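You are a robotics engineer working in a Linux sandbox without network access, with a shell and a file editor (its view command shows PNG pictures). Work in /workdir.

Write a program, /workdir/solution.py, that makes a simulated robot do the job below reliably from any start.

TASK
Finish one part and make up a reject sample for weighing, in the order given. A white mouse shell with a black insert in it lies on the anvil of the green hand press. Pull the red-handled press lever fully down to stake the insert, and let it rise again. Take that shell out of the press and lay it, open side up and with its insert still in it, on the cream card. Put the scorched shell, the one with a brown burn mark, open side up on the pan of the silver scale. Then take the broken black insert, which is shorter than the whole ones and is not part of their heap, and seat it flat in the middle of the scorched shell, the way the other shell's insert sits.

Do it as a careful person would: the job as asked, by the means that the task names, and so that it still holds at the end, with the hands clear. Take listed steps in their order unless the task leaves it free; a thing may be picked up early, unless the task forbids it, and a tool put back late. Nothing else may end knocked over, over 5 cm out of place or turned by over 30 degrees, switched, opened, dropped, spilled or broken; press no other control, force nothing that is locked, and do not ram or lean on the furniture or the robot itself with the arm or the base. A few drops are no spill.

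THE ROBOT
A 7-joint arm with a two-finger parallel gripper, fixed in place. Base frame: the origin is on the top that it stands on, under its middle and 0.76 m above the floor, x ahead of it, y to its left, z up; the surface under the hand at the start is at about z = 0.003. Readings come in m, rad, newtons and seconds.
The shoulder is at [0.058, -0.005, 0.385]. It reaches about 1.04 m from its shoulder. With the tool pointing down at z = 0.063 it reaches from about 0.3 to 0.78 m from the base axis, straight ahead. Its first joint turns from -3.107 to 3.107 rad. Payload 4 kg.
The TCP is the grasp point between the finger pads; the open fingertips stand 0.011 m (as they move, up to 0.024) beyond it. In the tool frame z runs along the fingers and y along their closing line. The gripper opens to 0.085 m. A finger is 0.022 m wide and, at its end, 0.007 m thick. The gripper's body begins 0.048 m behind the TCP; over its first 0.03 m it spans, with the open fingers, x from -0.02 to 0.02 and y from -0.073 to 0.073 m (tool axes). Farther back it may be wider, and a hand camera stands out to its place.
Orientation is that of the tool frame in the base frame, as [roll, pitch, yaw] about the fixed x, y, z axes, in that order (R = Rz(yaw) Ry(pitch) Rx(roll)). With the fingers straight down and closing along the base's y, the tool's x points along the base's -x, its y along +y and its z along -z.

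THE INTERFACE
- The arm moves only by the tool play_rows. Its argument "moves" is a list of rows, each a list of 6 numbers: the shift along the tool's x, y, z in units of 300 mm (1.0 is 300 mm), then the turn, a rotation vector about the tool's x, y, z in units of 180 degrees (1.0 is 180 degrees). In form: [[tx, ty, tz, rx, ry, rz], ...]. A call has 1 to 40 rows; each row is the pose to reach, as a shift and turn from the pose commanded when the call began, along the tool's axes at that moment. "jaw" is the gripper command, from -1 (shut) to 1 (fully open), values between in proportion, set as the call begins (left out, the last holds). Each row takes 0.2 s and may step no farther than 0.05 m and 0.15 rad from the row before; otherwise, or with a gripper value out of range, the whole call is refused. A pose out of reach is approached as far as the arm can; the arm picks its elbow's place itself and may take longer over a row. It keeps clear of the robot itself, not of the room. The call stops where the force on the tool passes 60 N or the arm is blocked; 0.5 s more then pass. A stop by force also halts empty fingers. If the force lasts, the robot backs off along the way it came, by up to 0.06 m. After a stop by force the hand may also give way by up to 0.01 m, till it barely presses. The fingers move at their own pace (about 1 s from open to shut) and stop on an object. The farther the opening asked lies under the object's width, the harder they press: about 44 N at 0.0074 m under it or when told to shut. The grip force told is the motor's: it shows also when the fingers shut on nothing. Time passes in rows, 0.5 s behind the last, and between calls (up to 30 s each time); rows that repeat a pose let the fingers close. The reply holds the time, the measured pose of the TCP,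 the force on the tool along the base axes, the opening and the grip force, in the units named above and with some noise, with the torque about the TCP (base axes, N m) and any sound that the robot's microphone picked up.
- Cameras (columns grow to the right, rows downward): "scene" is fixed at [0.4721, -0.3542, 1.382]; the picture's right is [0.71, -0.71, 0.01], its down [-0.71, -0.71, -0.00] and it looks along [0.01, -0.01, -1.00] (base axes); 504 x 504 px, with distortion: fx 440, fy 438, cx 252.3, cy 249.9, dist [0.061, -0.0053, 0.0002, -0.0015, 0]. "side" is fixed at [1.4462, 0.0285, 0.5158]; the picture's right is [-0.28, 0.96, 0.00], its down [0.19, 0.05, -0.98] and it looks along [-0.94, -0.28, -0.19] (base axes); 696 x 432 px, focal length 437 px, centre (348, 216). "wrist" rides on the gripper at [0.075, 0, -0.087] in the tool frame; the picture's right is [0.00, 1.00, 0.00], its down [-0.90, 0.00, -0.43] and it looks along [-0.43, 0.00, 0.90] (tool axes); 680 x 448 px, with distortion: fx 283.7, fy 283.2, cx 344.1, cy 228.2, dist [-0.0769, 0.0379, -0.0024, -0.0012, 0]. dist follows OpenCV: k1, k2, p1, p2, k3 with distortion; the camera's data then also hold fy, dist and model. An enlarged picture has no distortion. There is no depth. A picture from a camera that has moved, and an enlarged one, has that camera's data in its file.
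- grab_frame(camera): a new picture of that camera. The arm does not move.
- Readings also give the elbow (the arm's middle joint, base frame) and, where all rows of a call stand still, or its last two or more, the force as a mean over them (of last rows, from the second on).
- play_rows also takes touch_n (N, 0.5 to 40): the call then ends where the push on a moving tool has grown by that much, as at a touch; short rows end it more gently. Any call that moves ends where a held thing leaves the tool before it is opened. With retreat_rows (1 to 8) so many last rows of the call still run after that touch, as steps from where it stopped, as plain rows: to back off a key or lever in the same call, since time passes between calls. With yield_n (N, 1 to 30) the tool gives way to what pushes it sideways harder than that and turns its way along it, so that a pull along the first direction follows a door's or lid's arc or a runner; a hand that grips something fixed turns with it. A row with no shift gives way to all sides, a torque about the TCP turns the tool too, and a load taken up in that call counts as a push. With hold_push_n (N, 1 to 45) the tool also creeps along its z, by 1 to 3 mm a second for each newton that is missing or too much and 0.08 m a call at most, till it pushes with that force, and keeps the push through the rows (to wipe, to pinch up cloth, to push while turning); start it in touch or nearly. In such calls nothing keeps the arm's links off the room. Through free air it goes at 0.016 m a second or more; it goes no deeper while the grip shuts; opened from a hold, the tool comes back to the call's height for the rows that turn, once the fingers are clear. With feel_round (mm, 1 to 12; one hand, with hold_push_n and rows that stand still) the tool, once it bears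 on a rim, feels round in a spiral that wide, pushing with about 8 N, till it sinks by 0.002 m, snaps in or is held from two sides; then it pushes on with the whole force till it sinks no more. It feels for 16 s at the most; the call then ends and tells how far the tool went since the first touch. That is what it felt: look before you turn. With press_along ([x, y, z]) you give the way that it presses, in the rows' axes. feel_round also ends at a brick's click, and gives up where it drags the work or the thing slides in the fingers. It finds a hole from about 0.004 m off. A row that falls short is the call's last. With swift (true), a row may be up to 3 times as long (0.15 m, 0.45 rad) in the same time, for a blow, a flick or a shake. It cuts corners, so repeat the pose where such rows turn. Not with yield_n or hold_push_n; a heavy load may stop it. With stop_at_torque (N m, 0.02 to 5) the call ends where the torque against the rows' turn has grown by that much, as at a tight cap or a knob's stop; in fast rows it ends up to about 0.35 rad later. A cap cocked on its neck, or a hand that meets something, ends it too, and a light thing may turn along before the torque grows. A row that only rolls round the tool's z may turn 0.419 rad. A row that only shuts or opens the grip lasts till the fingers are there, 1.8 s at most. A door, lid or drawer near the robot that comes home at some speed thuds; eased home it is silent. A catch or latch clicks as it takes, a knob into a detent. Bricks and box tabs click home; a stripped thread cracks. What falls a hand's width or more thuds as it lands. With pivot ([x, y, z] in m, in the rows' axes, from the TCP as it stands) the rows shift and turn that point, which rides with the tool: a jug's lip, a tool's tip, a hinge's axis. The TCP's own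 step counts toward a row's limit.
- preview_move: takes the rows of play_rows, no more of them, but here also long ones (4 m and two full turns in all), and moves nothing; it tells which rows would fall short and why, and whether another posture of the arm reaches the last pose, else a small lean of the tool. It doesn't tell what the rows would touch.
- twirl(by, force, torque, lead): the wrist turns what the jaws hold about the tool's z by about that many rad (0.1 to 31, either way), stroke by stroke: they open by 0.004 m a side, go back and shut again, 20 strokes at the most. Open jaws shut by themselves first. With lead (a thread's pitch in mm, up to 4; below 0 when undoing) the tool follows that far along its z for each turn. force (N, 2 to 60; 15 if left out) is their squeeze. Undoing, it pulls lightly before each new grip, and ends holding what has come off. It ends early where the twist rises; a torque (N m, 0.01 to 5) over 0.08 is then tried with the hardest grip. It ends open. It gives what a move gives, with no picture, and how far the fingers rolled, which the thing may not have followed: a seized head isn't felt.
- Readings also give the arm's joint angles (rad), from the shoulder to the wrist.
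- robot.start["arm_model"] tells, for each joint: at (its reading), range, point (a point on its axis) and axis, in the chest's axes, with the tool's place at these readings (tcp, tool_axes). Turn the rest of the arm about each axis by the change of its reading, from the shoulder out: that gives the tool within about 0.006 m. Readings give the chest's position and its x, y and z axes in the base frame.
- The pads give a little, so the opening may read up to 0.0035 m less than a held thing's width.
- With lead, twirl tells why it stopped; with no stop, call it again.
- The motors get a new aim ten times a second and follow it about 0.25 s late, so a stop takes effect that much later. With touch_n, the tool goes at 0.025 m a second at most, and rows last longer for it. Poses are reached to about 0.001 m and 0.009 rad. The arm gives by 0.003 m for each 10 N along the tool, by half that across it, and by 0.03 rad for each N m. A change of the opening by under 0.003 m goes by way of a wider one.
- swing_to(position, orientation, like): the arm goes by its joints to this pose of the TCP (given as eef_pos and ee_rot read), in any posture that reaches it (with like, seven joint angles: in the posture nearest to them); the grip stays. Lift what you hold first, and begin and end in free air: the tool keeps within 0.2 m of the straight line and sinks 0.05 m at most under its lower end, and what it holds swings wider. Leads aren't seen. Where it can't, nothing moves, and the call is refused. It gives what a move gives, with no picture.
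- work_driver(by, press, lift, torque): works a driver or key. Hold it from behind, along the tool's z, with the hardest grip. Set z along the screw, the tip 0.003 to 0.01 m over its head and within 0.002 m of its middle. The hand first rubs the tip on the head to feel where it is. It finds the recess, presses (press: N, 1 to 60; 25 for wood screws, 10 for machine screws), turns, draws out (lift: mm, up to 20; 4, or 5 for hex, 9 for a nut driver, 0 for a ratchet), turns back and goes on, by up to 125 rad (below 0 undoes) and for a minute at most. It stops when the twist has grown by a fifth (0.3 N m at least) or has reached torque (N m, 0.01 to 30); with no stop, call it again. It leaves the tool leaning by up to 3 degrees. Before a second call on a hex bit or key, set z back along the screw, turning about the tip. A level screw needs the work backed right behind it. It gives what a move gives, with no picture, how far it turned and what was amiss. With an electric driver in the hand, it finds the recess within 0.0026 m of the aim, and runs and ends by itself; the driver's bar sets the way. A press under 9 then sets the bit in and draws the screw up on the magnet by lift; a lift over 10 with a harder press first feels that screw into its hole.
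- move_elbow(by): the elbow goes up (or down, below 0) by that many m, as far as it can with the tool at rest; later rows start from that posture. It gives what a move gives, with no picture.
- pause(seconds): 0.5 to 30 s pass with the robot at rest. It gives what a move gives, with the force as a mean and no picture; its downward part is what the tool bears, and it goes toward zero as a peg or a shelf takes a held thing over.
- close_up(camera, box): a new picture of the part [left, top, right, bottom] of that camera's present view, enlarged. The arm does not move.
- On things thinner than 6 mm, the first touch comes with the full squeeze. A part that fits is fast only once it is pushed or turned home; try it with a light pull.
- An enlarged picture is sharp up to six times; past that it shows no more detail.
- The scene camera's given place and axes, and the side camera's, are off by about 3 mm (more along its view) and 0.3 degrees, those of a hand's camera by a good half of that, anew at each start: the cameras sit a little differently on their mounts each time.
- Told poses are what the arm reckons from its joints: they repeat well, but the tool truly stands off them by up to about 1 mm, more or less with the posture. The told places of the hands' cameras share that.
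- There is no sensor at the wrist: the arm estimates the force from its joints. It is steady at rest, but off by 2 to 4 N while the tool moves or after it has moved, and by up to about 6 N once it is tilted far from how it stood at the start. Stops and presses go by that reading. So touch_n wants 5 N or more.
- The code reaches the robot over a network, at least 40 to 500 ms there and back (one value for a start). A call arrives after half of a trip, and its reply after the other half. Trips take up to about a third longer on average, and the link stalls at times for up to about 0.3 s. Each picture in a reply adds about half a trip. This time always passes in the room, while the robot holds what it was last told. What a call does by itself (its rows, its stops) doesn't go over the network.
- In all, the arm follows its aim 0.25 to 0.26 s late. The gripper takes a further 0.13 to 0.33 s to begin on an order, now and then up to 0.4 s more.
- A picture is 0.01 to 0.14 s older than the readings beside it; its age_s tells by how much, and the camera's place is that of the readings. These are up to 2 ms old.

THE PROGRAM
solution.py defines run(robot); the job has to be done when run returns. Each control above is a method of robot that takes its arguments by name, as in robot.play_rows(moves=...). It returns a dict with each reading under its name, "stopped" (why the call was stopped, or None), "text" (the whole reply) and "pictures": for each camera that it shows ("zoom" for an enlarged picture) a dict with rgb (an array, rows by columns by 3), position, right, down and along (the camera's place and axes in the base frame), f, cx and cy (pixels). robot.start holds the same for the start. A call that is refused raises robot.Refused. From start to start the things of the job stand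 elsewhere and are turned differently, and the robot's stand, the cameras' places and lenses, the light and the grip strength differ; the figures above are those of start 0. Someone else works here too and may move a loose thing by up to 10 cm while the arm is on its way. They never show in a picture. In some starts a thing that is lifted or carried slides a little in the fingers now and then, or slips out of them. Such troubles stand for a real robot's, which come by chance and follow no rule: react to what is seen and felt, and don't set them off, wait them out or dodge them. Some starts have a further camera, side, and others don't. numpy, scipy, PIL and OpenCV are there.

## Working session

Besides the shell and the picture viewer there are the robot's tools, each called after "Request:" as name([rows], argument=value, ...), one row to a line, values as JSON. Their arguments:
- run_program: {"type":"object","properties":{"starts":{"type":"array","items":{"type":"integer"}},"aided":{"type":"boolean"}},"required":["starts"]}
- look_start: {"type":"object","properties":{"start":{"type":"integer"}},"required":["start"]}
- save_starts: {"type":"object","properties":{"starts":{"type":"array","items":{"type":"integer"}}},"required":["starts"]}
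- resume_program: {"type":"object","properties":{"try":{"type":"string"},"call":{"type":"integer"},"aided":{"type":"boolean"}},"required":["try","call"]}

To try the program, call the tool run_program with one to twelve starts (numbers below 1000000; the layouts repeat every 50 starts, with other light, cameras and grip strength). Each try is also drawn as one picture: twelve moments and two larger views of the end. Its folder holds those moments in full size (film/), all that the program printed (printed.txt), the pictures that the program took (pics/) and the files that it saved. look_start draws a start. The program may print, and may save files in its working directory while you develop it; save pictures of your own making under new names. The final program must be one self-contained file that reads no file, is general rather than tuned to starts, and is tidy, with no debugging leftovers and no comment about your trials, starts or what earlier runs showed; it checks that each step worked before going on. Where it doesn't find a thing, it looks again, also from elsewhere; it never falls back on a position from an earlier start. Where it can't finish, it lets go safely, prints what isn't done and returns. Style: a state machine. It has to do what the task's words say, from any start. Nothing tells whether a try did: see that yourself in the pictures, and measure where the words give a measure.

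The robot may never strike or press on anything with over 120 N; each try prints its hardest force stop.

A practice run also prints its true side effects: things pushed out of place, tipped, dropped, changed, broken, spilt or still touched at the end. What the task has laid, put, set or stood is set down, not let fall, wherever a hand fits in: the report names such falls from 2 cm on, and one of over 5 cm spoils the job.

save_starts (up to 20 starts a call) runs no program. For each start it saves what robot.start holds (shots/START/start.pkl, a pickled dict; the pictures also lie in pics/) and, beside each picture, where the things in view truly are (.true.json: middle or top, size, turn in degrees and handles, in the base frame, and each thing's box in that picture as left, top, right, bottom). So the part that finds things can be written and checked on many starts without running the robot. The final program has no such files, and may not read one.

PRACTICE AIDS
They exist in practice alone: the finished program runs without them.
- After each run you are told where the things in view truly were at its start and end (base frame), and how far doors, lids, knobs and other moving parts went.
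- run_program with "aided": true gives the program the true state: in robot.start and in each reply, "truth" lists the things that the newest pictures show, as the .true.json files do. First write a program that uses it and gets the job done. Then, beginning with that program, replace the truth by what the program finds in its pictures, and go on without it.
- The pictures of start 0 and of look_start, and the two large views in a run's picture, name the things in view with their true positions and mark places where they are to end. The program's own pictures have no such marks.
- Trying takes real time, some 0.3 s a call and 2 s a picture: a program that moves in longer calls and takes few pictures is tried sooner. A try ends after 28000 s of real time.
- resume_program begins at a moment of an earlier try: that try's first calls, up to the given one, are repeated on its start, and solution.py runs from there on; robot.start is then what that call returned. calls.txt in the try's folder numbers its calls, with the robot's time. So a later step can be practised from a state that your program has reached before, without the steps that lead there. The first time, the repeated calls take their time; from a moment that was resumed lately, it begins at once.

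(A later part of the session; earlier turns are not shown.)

```bash
cd /workdir; ls; wc -l src/*.py dev/hooks.py; cat src/a_core.py
```

```text
dev
dump.py
pics
runs
shots
solution.py
src
start0
  326 src/a_core.py
  314 src/b_vision.py
  480 src/c_job.py
   61 dev/hooks.py
 1181 total
"""Stakes a mouse shell in the hand press, lays it on the card, and makes up a reject sample on the scale."""
import collections
import itertools

import cv2
import numpy as np
from scipy import ndimage, optimize
from scipy.spatial.transform import Rotation

UP = np.array([0.0, 0.0, 1.0])
deg = np.radians


class Trouble(Exception):
    """A step went wrong; a fresh look and another try may mend it."""


# ---------------------------------------------------------------- geometry

def unit(v):
    return np.asarray(v, float) / np.linalg.norm(v)


def level(heading):
    return np.array([np.cos(heading), np.sin(heading), 0.0])


def bearing(v):
    return float(np.arctan2(v[1], v[0]))


def wrap(angle):
    return (angle + np.pi) % (2 * np.pi) - np.pi


def turn(rotvec):
    return cv2.Rodrigues(np.asarray(rotvec, float))[0]


def turn_between(R0, R1):
    """The rotation vector, in the axes of R0, that leads from R0 to R1."""
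    return Rotation.from_matrix(R0.T @ R1).as_rotvec()


def apart(a, b):
    """The level distance between two points."""
    return float(np.hypot(a[0] - b[0], a[1] - b[1]))


class Pose:
    """A place and axes; calling it maps points from its own frame to the outer one."""

    def __init__(self, p, R):
        self.p, self.R = np.array(p, float), R

    @classmethod
    def flat(cls, p, yaw):
        return cls(p, turn(UP * yaw))

    @classmethod
    def pointing(cls, p, heading, pitch, roll=0.0):
        """A tool that points along a heading and dips by pitch; without roll its camera is on top."""
        z = np.cos(pitch) * level(heading) - np.sin(pitch) * UP
        x = np.sin(pitch) * level(heading) + np.cos(pitch) * UP
        return cls(p, np.column_stack([x, np.cross(z, x), z]) @ turn(UP * roll))

    @property
    def yaw(self):
        return bearing(self.R[:, 0])

    def __call__(self, points):
        return np.asarray(points, float) @ self.R.T + self.p

    def __matmul__(self, inner):
        return Pose(self(inner.p), self.R @ inner.R)

    def inverse(self):
        return Pose(-self.p @ self.R, self.R.T)

    def shifted(self, v):
        return Pose(self.p + v, self.R)

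    def raised(self, height):
        return self.shifted(UP * height)

    def backed(self, distance):
        return self.shifted(-self.R[:, 2] * distance)

    def blend(self, other, share):
        return Pose(self.p + (other.p - self.p) * share, self.R @ turn(turn_between(self.R, other.R) * share))


def in_steps(start, poses, step, swivel):
    """The way from start through poses, cut into steps of at most that length and turn."""
    way = []
    for pose in poses:
        count = int(max(1, np.ceil(np.linalg.norm(pose.p - start.p) / step),
                        np.ceil(np.linalg.norm(turn_between(start.R, pose.R)) / swivel)))
        way += [start.blend(pose, k / count) for k in range(1, count + 1)]
        start = pose
    return way


def balls(a, b, radius, count):
    """A rod from a to b as rows of (x, y, z, radius)."""
    return np.column_stack([np.linspace(a, b, count), np.full(count, radius)])


# ---------------------------------------------------------------- the arm

FULL_OPENING = 0.085
CAMERA_AT = np.array([0.075, 0.0, -0.087])
CAMERA_LOOKS = unit([-0.43, 0.0, 0.90])
HAND_BALLS = np.vstack([balls([0, 0, -0.14], [0, 0, -0.09], 0.045, 2), balls([0, -0.05, -0.05], [0, 0.05, -0.05], 0.025, 3),
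                        balls([0, -0.045, 0], [0, 0.045, 0], 0.018, 3), [[0.07, 0, -0.115, 0.035]]])


def tip_reach(opening):
    """How far the fingertips stand beyond the TCP; they swing on links as they shut."""
    return np.sqrt(0.0575 ** 2 - (opening / 2 - 0.0055) ** 2) - 0.033


class Linkage:
    """The arm's kinematics, and the room that its links keep from a list of balls."""

    def __init__(self, start):
        model, chest = start['arm_model'], np.array(start['chest position'])
        self.at = np.array(model['at'])
        self.low, self.high = np.array(model['range']).T
        self.points = np.array(model['point']) + chest
        self.axes = np.array([unit(axis) for axis in model['axis']])
        self.tool = Pose(np.array(model['tcp']) + chest, Rotation.from_matrix(np.array(model['tool_axes']).T).as_matrix())
        self.obstacles = np.array([[0.0, 0.0, -9.0, 0.0]])

    def forward(self, q):
        """The tool's pose, and a point on each joint's axis with that axis."""
        chain, points, axes = Pose(np.zeros(3), np.eye(3)), [], []
        for point, axis, angle in zip(self.points, self.axes, q - self.at):
            points.append(chain(point))
            axes.append(chain.R @ axis)
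            R = turn(axis * angle)
            chain = chain @ Pose(point - R @ point, R)
        return chain @ self.tool, np.array(points), np.array(axes)

    def solve(self, pose, q, rounds=60):
        """Joint angles near q that reach the pose, or None."""
        low, high = self.low + 0.03, self.high - 0.03
        q = np.clip(q, low, high)
        for _ in range(rounds):
            tool, points, axes = self.forward(q)
            miss = np.r_[pose.p - tool.p, 0.3 * cv2.Rodrigues(pose.R @ tool.R.T)[0].ravel()]
            if np.linalg.norm(miss) < 5e-4:
                return q
            J = np.vstack([np.cross(axes, tool.p - points).T, 0.3 * axes.T])
            for _ in range(3):
                dq = J.T @ np.linalg.solve(J @ J.T + 1e-4 * np.eye(6), miss)
                pinned = ((q >= high) & (dq > 0)) | ((q <= low) & (dq < 0))
                if not pinned.any():
                    break
                J[:, pinned] = 0
            q = np.clip(q + dq * min(1.0, 0.4 / max(1e-9, np.abs(dq).max())), low, high)
        return None

    def room(self, q, with_hand):
        """The least gap to the obstacles, and the height of the lowest moving part."""
        tool, points, _ = self.forward(q)
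        body = [balls(points[1], points[3], 0.06, 6)[2:], balls(points[3], points[5], 0.055, 6),
                balls(points[5], points[6], 0.055, 4)]
        if with_hand:
            body.append(np.column_stack([tool(HAND_BALLS[:, :3]), HAND_BALLS[:, 3]]))
        body = np.vstack(body)
        gaps = np.linalg.norm(body[:, None, :3] - self.obstacles[:, :3], axis=2) - body[:, 3:] - self.obstacles[:, 3]
        return gaps.min(), (body[:, 2] - body[:, 3]).min()

    def strain(self, q, way, with_hand):
        """How awkward it is to follow the way from the angles q; infinite where it can't be done."""
        worst = 0.0
        for pose in way:
            before, q = q, self.solve(pose, q, 25)
            if q is None:
                return np.inf
            gap, lowest = self.room(q, False)
            if with_hand:
                gap = self.room(q, True)[0]
            jump = np.abs(q - before).max()
            if gap < 0.012 or lowest < 0.06 or jump > 0.7:
                return np.inf
            spare = np.minimum(q - self.low, self.high - q)
            worst = max(worst, 30 * max(0, 0.06 - gap) + 4 * np.maximum(0, 0.3 - spare).sum() + 3 * max(0, jump - 0.25)
                        + 2 * max(0, 0.35 - abs(q[5])) + 0.5 * q[2] ** 2)
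        return worst

    def postures(self, pose):
        """Elbow-up joint angles that reach the pose."""
        found = []
        wrist = pose.backed(0.31).p - self.points[1]
        for lean, twist, bend in itertools.product((0.0, 0.6, -0.6), (1.2, -1.2), (1.0, -1.0)):
            q = np.array([bearing(wrist) + 0.6 * lean, 0.7, lean, 1.6, twist, bend, 0.0])
            roll = turn_between(self.forward(q)[0].R, pose.R)[2]
            q[6] = -roll
            q = self.solve(pose, q)
            if q is not None and q[1] > -0.3 and abs(q[2]) < 1.3 and all(np.abs(q - k).max() > 0.25 for k in found):
                found.append(q)
        return found

    def swing_is_clear(self, q0, q1):
        rooms = np.array([self.room(q, True) for q in np.linspace(q0, q1, 3 + int(np.abs(q1 - q0).max() / 0.08))])
        return bool(np.all(rooms >= np.minimum([0.04, 0.09], np.minimum(rooms[0], rooms[-1]) - 0.006)))

    def swing_route(self, q0, q1):
        """Postures that lead from q0 to q1 clear of the obstacles and the table, or None."""
        def lifted(q, by):
            return np.clip(q - by * np.array([0, 1, 0, -0.4, 0, 0, 0]), self.low + 0.1, self.high - 0.1)

        routes = [[]] + [[lifted((q0 + q1) / 2, by)] for by in (0.3, 0.6)]
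        routes += [[lifted(q0, a), lifted(q1, b)] for a, b in ((0.3, 0.3), (0.6, 0.3), (0.3, 0.6), (0.7, 0.7), (1.0, 1.0))]
        for route in routes:
            stops = [q0] + route + [q1]
            if all(self.swing_is_clear(a, b) for a, b in zip(stops, stops[1:])):
                return [q for a, b in zip(stops, stops[1:]) for q in self.halved(a, b)]
        return None

    def halved(self, q0, q1):
        """The swing cut into parts over which the tool keeps near its chord."""
        track = np.array([self.forward(q)[0].p for q in np.linspace(q0, q1, 9)])
        stray = np.linalg.norm(track - np.linspace(track[0], track[-1], 9), axis=1).max()
        if stray < 0.12 and track[:, 2].min() > min(track[0, 2], track[-1, 2]) - 0.03:
            return [q1]
        return self.halved(q0, (q0 + q1) / 2) + self.halved((q0 + q1) / 2, q1)


class Arm:
    """Moves the robot and keeps its latest readings."""

    def __init__(self, robot):
        self.robot = robot
        self.linkage = Linkage(robot.start)
        self.now = robot.start
        self.aim = self.pose

    @property
    def pose(self):
        return Pose(self.now['eef_pos'], Rotation.from_euler('xyz', self.now['ee_rot']).as_matrix())

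    @property
    def q(self):
        return np.array(self.now['joint angles'])

    @property
    def opening(self):
        return self.now['opening']

    def move(self, *poses, step=0.04, swivel=0.12, rest=0, opening=None, trust=0.3, **options):
        """Goes through the poses; returns why the arm stopped short, or None."""
        way = in_steps(self.aim, poses, step, swivel) + [poses[-1]] * rest
        if opening is not None:
            options['jaw'] = float(np.clip(2 * opening / FULL_OPENING - 1, -1, 1))
        for first in range(0, len(way), 40):
            part, back = way[first:first + 40], self.aim.inverse()
            rows = [[*(back(pose.p) / 0.3).tolist(), *(turn_between(self.aim.R, pose.R) / np.pi).tolist()] for pose in part]
            self.now = self.robot.play_rows(moves=rows, **options)
            stop = self.now['stopped']
            if stop or 'hold_push_n' in options or np.linalg.norm(self.pose.p - part[-1].p) > 0.006:
                self.aim = self.pose
                if stop and 'left the tool' in stop:
                    raise Trouble('it slipped out of the fingers')
                return stop or 'fell short'
            # Rows count from the commanded pose, round which the readings scatter.
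            self.aim = part[-1].blend(self.pose, trust)
        return None

    def go(self, *poses, **options):
        """A move through free air."""
        stop = self.move(*poses, **options)
        if stop:
            raise Trouble('the arm did not get through: ' + stop)

    def touch(self, pose, step=0.002):
        """Creeps toward the pose; returns whether the hand met something on the way."""
        return self.move(pose, step=step, touch_n=5) is not None

    def come_down_on(self, pose):
        """Reaches the pose closely. The joints stick, but alike on like moves, so a miss is aimed off."""
        for _ in range(4):
            self.go(pose.raised(0.005), pose, step=0.0016, trust=0)
            if apart(self.pose.p, pose.p) < 0.00025:
                return
            self.aim = self.aim.shifted((self.pose.p - pose.p) * [1, 1, 0.5])

    def grip(self, opening):
        self.move(self.aim, rest=3, opening=opening)

    def settle(self):
        self.now = self.robot.pause(seconds=0.5)

    def swing(self, pose, q):
        route = self.linkage.swing_route(self.q, q)
        if route is None:
            raise Trouble('no clear way for the arm')
        for goal, like in zip([self.linkage.forward(k)[0] for k in route[:-1]] + [pose], route):
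            try:
                self.now = self.robot.swing_to(position=goal.p.tolist(), like=like.tolist(),
                                               orientation=Rotation.from_matrix(goal.R).as_euler('xyz').tolist())
            except self.robot.Refused as refusal:
                raise Trouble(f'the swing was refused: {refusal}')
            self.aim = self.pose
            if self.now['stopped']:
                raise Trouble('the swing was stopped: ' + self.now['stopped'])

    def prepare(self, choices, with_hand=True):
        """Of the (cost, poses) choices, takes the easiest and swings to its first pose; returns its poses."""
        best, best_q, least = None, None, np.inf
        for cost, poses in sorted(choices, key=lambda choice: choice[0]):
            if cost >= least:
                break
            way = in_steps(poses[0], poses, 0.05, 0.15)
            for q in self.linkage.postures(poses[0]):
                total = cost + 0.04 * np.abs(q - self.q).sum()
                if total < least:
                    total += self.linkage.strain(q, way, with_hand)
                if total < least and self.linkage.swing_route(self.q, q):
                    best, best_q, least = poses, q, total
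        if best is None:
            raise Trouble('out of reach')
        self.swing(best[0], best_q)
        return best
```

```bash
cd /workdir; cat src/b_vision.py
```

```text
# ---------------------------------------------------------------- pictures

LIGHTNESS, WARMTH, GREENNESS = range(3)


def tones(rgb):
    """Lightness, warmth and greenness, as logarithms, so that the light's strength and tint only add to them."""
    return np.log(np.float32(rgb) + 12) @ np.float32([[1 / 3, 1, -0.5], [1 / 3, 0, 1], [1 / 3, -1, -0.5]])


class View:
    """A picture and the camera that took it."""

    def __init__(self, picture):
        self.colours = tones(picture['rgb'])
        self.size = np.array(self.colours.shape[1::-1])
        self.eye = Pose(picture['position'], np.column_stack([picture[k] for k in ('right', 'down', 'along')]))
        self.focal = np.array([picture['f'], picture.get('fy', picture['f'])])
        self.centre = np.array([picture['cx'], picture['cy']]) - 0.5
        self.lens = np.zeros(5) if picture.get('dist') is None else np.array(picture['dist'])

    def pixels(self, points):
        seen = (np.asarray(points) - self.eye.p) @ self.eye.R
        x, y = np.moveaxis(np.clip(seen[..., :2] / np.maximum(seen[..., 2:], 1e-4), -1.6, 1.6), -1, 0)
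        k1, k2, p1, p2, k3 = self.lens
        r = x * x + y * y
        bulge = 1 + r * (k1 + r * (k2 + r * k3))
        bent = [x * bulge + 2 * p1 * x * y + p2 * (r + 2 * x * x), y * bulge + 2 * p2 * x * y + p1 * (r + 2 * y * y)]
        return np.stack(bent, -1) * self.focal + self.centre

    def shows(self, points):
        pixels = self.pixels(points)
        return np.all((pixels >= 0) & (pixels <= self.size - 1), axis=-1)

    def point_at(self, pixel, height):
        """Where the pixel's ray meets that height."""
        slopes = cv2.undistortPoints(((pixel - self.centre) / self.focal).reshape(1, 1, 2), np.eye(3), self.lens)
        ray = self.eye.R @ np.append(slopes, 1)
        return self.eye.p + ray * (height - self.eye.p[2]) / ray[2]

    def grain(self, point):
        """The size of a pixel at that point."""
        return max(0.02, (point - self.eye.p) @ self.eye.R[:, 2]) / self.focal[0]

    def blurred(self, length, point):
        return cv2.GaussianBlur(self.colours, (0, 0), float(np.clip(length / self.grain(point), 0.4, 30)))

    def read(self, points, image=None):
        """The colours at an array of points."""
        pixels = self.pixels(points).astype(np.float32)
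        found = cv2.remap(self.colours if image is None else image, pixels.reshape(-1, pixels.shape[-2], 2), None,
                          cv2.INTER_LINEAR, borderMode=cv2.BORDER_REPLICATE)
        return found.reshape(*pixels.shape[:-1], -1)

    def plan(self, frame, reach, cell):
        """A square of the frame's x-y plane as a map, and the points of its cells."""
        points = frame(lattice(reach, cell))
        return self.read(points, self.blurred(0.4 * cell, frame.p)), points


def lattice(reach, cell):
    count = int(np.ceil(reach / cell))
    x, y = np.meshgrid(*[np.arange(-count, count + 1) * cell] * 2)
    return np.stack([x, y, 0 * x], -1)


# ---------------------------------------------------------------- what the things look like (corners in mm)

def box(x0, y0, x1, y1, z=0.0, rounding=0.0):
    arcs = [(x1 - rounding, y1 - rounding), (x0 + rounding, y1 - rounding), (x0 + rounding, y0 + rounding),
            (x1 - rounding, y0 + rounding)]
    turns = np.linspace(0, np.pi / 2, 5) if rounding else [0.0]
    return np.array([[x, y, z] + rounding * level(k * np.pi / 2 + a) for k, (x, y) in enumerate(arcs) for a in turns])


def disc(x, y, radius, z=0.0):
    return np.array([[x, y, z] + radius * level(a) for a in np.arange(12) * np.pi / 6])


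def rod(a, b):
    a, b = np.append(a, 3.2), np.append(b, 3.2)
    side = np.cross(UP, unit(b - a)) * 0.9
    return np.array([a - side, b - side, b + side, a + side]), 2


def sheet(corners, z):
    return np.array([[x, y, z] for x, y in corners])


def both_sides(corners):
    """A ring of corners from those on its left half."""
    return np.vstack([corners, np.array(corners)[::-1] * [1, -1, 1]])


def mirrored(parts):
    return [(corners * [-1, 1, 1], depth) for corners, depth in parts]


class Look:
    """How a thing stands out from its ground: the ground's colour, the weight of each tone, and the tones' step inward."""

    def __init__(self, ground, weights=(1, 1, 1), inward=None):
        self.ground, self.weights = ground, np.float32(weights)
        self.inward = None if inward is None else np.float32(inward)


class Shape:
    """A thing's patches of colour, to spot it by, and its outlines, to measure it by."""

    def __init__(self, patches, outlines, look, cell, margin, extent=None, depths=None):
        self.patches = [(corners / 1000, colour) for corners, colour in patches]
        self.look, self.cell, self.margin = look, cell / 1000, margin / 1000
        self.extent = np.vstack(outlines if extent is None else extent) / 1000
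        self.radius = np.linalg.norm(self.extent[:, :2], axis=1).max()
        edges, rings = [], [np.float32(corners[:, :2]) for corners in outlines]
        for corners, ring, depth in zip(outlines, rings, depths or itertools.repeat(0)):
            outward = np.sign(cv2.contourArea(ring, oriented=True))
            for a, b in zip(corners, np.roll(corners, -1, axis=0)):
                normal = outward * unit(np.cross(b - a, UP))
                for point in np.linspace(a, b, 2 * int(np.ceil(np.linalg.norm(b - a) / cell)) + 1)[1::2]:
                    beside = tuple((point + 0.4 * normal)[:2].tolist())
                    if all(cv2.pointPolygonTest(other, beside, False) < 0 for other in rings):
                        edges.append([point / 1000, normal, UP * depth / 1000])
        self.points, self.normals, self.depths = np.swapaxes(edges, 0, 1)
        self.height = (self.points - self.depths / 2)[:, 2].mean()

    def silhouette(self, eye):
        """The edge points as seen from a place in the shape's frame: the near walls end at their foot."""
        near = ((eye - self.points) * self.normals).sum(axis=1) > 0
        return self.points - self.depths * near[:, None]

    def gap(self, pose, points):
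        """How far the points lie outside the outline, if that is convex, seen from above; below zero inside."""
        inner = pose.inverse()(points)[..., None, :]
        return ((inner - self.points) * self.normals).sum(axis=-1).max(axis=-1)

    def stamp(self, yaw):
        """The thing drawn from above at that turn, and the part of the drawing that counts."""
        count, fine = int(np.ceil((self.radius + self.margin) / self.cell)), 4

        def cells(corners):
            return np.int32(np.round((corners @ turn(UP * yaw)[:2].T / self.cell + count + 0.5) * fine - 0.5))

        side = 2 * count + 1
        drawing = np.full((side * fine, side * fine, 3), self.look.ground, np.float32)
        for corners, colour in self.patches:
            cv2.fillPoly(drawing, [cells(corners)], colour)
        mask, hull = np.zeros(drawing.shape[:2], np.float32), cv2.convexHull(cells(self.extent))
        cv2.polylines(cv2.fillPoly(mask, [hull], 1), [hull], True, 1, int(2 * fine * self.margin / self.cell))
        drawing, mask = (cv2.resize(a, (side, side), interpolation=cv2.INTER_AREA) for a in (tones(drawing), mask))
        return cv2.GaussianBlur(drawing, (0, 0), 0.5) * self.look.weights, mask / mask.sum()


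GREEN, DARK, PALE, BLACK = (45, 105, 80), (35, 42, 48), (200, 203, 208), (22, 22, 24)
BRIGHTER = Look(DARK, inward=(1, 0, 0))

RIM = both_sides([(63, 13, 22), (43, 34, 26), (6.5, 39.5, 28), (-37, 35, 26), (-63, 13, 23)])
BURN = [(both_sides([(63, 13, 0), (43, 34, 0), (14, 38.5, 0)]), (180, 130, 65)),
        (both_sides([(63, 13, 0), (43, 34, 0), (38, 34, 0)]), (60, 35, 20))]
SCORCHED = {ground: Shape([(RIM, PALE)] + BURN, [RIM], Look(ground), cell=3, margin=8) for ground in (GREEN, PALE, DARK)}
SHELL = SCORCHED[GREEN]
FLOOR = 0.002
PINS = np.array([[0.007, 0.0109, 0.007], [-0.007, 0.0109, 0.007]])

# The insert's frame is the shell's when it is seated, raised to the shell's floor.
# Each part is an outline on its top, and its thickness.
SPINE = [(sheet([(-12, 13.8), (12, 13.8), (13.3, 11.7), (6.5, 9.1), (-6.5, 9.1), (-13.3, 11.7)], 4), 4)]
INNER_KEY = [(sheet([(1, -6.2), (10.4, -5.9), (12.4, -13.1), (1, -13.9)], 2.6), 1.6), rod((1.7, 10), (2.3, -7)),
             rod((5.7, 10), (8.7, -7))]
OUTER_KEY = [(sheet([(-27.3, -6.1), (-18.8, -12.8), (-14.1, -6.2), (-22, -0.9)], 2.6), 1.6), rod((-8.6, 10.5), (-15.6, -5.8)),
             rod((-12.4, 11.3), (-23.1, -2.2)), (disc(-17.4, 5.2, 1.7, 3.2), 2)]
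COMMON_PARTS = SPINE + INNER_KEY + mirrored(INNER_KEY) + OUTER_KEY
WHOLE_PARTS = COMMON_PARTS + mirrored(OUTER_KEY)
BROKEN_PARTS = COMMON_PARTS + [rod((12.3, 11.5), (13.9, 7.2))]
# Its gloss mirrors the lamps, and its walls mirror the table: on green only its colourless top is plain.
INSERT_LOOKS = [Look(GREEN, weights=(0.1, 0.5, 1.5), inward=(-0.1, 0.5, -1.5)),
                Look(PALE, weights=(1, 0.3, 0.3), inward=(-1, 0, 0)),
                Look(DARK, weights=(0.5, 1.5, 0.5), inward=(-0.5, 1.5, 0))]


def insert_shapes(parts):
    outlines, extent = [corners for corners, _ in parts], [corners for corners, _ in WHOLE_PARTS]
    return {look.ground: Shape([(corners, BLACK) for corners in outlines], outlines, look, cell=1.3, margin=4, extent=extent,
                               depths=[depth * (look.ground != GREEN) for _, depth in parts]) for look in INSERT_LOOKS}


WHOLE, BROKEN, OVERTURNED = map(insert_shapes, (WHOLE_PARTS, BROKEN_PARTS, mirrored(BROKEN_PARTS)))

CARD_FACE = box(-63.5, -38, 63.5, 38)
CARD = Shape([(CARD_FACE, (235, 235, 225))], [CARD_FACE], BRIGHTER, cell=4, margin=10)
CARD_TOP = 0.004

SCALE_FACE = box(-84, -127, 84, 92, rounding=18)
SCALE = Shape([(SCALE_FACE, PALE), (box(-30, -116, 30, -92), (130, 160, 140)), (disc(56, -103, 9), (55, 55, 55))],
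              [SCALE_FACE], BRIGHTER, cell=5, margin=10)
PAN_TOP = 0.021

# The pale strips on the sides of the wide open fingers; their frame is given in the tool's.
STRIPS_AT = Pose([0.011, 0, 0], np.array([[0, 0, 1], [0, -1, 0], [1, 0, 0]]))
STRIP_FACES = [box(-25.5, 44.4, 9, 49.7), box(-25.5, -49.7, 9, -44.4)]
STRIPS = Shape([(face, PALE) for face in STRIP_FACES], STRIP_FACES, BRIGHTER, cell=1.3, margin=2)

# The press's frame lies on the table under the lever's pivot, x along the pivot and y toward the column.
PIVOT = np.array([0.0, 0.0, 0.275])
LEVER_LENGTH, LEVER_LEAN = 0.205, deg(16.3)
HANDLE_AT = PIVOT + LEVER_LENGTH * np.array([0, -np.sin(LEVER_LEAN), np.cos(LEVER_LEAN)])
HANDLE_FACE = box(-28.2, -11, 37.8, 11, rounding=8)
HANDLE = Shape([(HANDLE_FACE, (180, 40, 38))], [HANDLE_FACE], Look(PALE, (0.2, 1, 1), (0, 0.5, -0.5)), cell=2, margin=8)
PRESS_GREEN = (90, 140, 85)
PRESS_MARKS = [(disc(-80, 102.5, 14, 400), PALE), (box(-114, -23, -63, -12, 360, 5), PALE),
               (disc(-80, 102.5, 24, 400), PRESS_GREEN), (box(-92, 22, -62, 55, 320, 10), PRESS_GREEN),
               (np.linspace((0, -12, 316), (0, -43, 422), 8), BLACK)]
ON_ANVIL = Pose.flat([-0.077, -0.035, 0.115], deg(-18.3))


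# ---------------------------------------------------------------- finding and measuring

SLIDING, SHIFTING, FREE = np.array([1, 1, 0, 0, 0, 1]), np.array([1, 1, 1, 0, 0, 0]), np.ones(6)
ALL_ROUND = np.arange(48) * np.pi / 24


def spot(view, shape, near, reach, turns=ALL_ROUND, count=1):
    """The poses in the plane of near, and within reach of it, at which the picture looks most like the shape.

    Returns them as (likeness, pose), the best first.
    """
    lift = near.R[:, 2] * shape.height
    plan, points = view.plan(near.shifted(lift), reach + shape.radius + shape.margin, shape.cell)
    plan = (plan - plan.mean(axis=(0, 1))) * shape.look.weights
    layers, power, likeness = cv2.split(plan), (plan ** 2).sum(axis=2), []
    for yaw in turns:
        drawing, mask = shape.stamp(yaw)
        drawing -= np.tensordot(mask, drawing)
        sums = [cv2.matchTemplate(layer, mask, cv2.TM_CCORR) for layer in layers]
        scatter = cv2.matchTemplate(power, mask, cv2.TM_CCORR) - sum(s * s for s in sums)
        shared = cv2.matchTemplate(plan, drawing * mask[..., None], cv2.TM_CCORR)
        likeness.append(shared / np.sqrt((np.maximum(scatter, 0) + 0.01) * np.tensordot(mask, drawing ** 2).sum()))
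    likeness, edge = np.array(likeness), len(mask) // 2
    points = points[edge:-edge, edge:-edge]
    best = np.where(view.shows(points), likeness.max(axis=0), 0)
    peaks = sorted(map(tuple, np.argwhere(best == ndimage.maximum_filter(best, edge))), key=lambda cell: -best[cell])
    return [(float(best[i, j]), Pose(points[i, j] - lift, near.R @ turn(UP * turns[likeness[:, i, j].argmax()])))
            for i, j in peaks[:count]]


def contrast(view, image, look, points, normals, width):
    """How plainly an edge shows at each of the points, from -1 to 1."""
    step = view.read(points - normals * width, image) - view.read(points + normals * width, image)
    step = np.sqrt(step ** 2 @ np.float32([1, 0.3, 0.3])) if look.inward is None else step @ look.inward
    return step / (np.abs(step) + 0.2) * view.shows(points)


def fit(views, shape, pose, slack, freedom=SLIDING):
    """Moves the shape from a pose that is off by about slack till its edges lie on those in the views.

    Returns the pose and the share of the edges that show there.
    """
    chance = np.random.default_rng(0)
    finest = max(shape.cell / 5, *(view.grain(pose.p) for view in views))
    for width in np.geomspace(max(slack, finest), finest, 5):
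        images = [view.blurred(0.7 * width, pose.p) for view in views]
        for stride in (1.0, 0.8, 0.6, 0.4, 0.25, 0.15):
            steps = chance.normal(size=(60, 6)) * freedom * width * stride
            steps[0] = 0
            steps[:, 3:] *= 1.5 / shape.radius
            shown = []
            for view, image in zip(views, images):
                arms = shape.silhouette(pose.inverse()(view.eye.p))
                points = pose(arms + steps[:, None, :3] + np.cross(steps[:, None, 3:], arms))
                shown.append(contrast(view, image, shape.look, points, shape.normals @ pose.R.T, width))
            shown = np.hstack(shown)
            best = shown.mean(axis=1).argmax()
            pose = pose @ Pose(steps[best, :3], turn(steps[best, 3:]))
    return pose, float((shown[best] > 0.2).mean())


def find_press(view):
    """The press's pose, from its red handle and the parts round it, or None."""
    colours = view.blurred(0, view.eye.p)
    blobs, count = ndimage.label((colours[..., GREENNESS] < -0.36) & (colours[..., WARMTH] > 0.75))
    marks = np.vstack([corners for corners, _ in PRESS_MARKS]) / 1000
    wanted = tones([colour for corners, colour in PRESS_MARKS for _ in corners])
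    wanted -= wanted.mean(axis=0)
    best, likeliest = None, 0.6
    for blob in range(1, count + 1):
        cells = np.argwhere(blobs == blob)[:, ::-1]
        handle = view.point_at(cells.mean(axis=0), HANDLE_AT[2])
        if not (view.shows(handle) and 2e-4 < len(cells) * view.grain(handle) ** 2 < 2.5e-3):
            continue
        poses = [Pose.flat(handle, yaw) @ Pose.flat(-HANDLE_AT, 0) for yaw in deg(np.arange(0, 360, 0.5))]
        seen = view.read(np.array([pose(marks) for pose in poses]), view.blurred(0.002, handle))
        seen -= seen.mean(axis=1, keepdims=True)
        likeness = (seen * wanted).sum(axis=(1, 2)) / np.sqrt(((seen ** 2).sum(axis=(1, 2)) + 0.5) * (wanted ** 2).sum())
        if likeness.max() > likeliest:
            best, likeliest = poses[likeness.argmax()], likeness.max()
    return best


def find_pins(view, shell):
    """The shell's pose by its two pins, each a bright dot in a darker ring when seen from above; or None."""
    radius = np.linalg.norm(lattice(0.0008, 0.0001), axis=2)
    dot, ring = radius < 0.0004, (radius > 0.00055) & (radius < 0.00081)
    found = []
    for pin in PINS:
        plan, points = view.plan(shell @ Pose.flat(pin, 0), 0.004, 0.0001)
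        answer = cv2.filter2D(plan[..., LIGHTNESS], -1, dot / dot.sum() - ring / ring.sum())
        if answer.max() < 0.03:
            return None
        found.append(points.reshape(-1, 3)[answer.argmax()])
    if abs(apart(*found) - apart(*PINS)) > 0.0005:
        return None
    return Pose.flat(np.mean(found, axis=0), bearing(found[0] - found[1])) @ Pose.flat(-PINS.mean(axis=0), 0)
```

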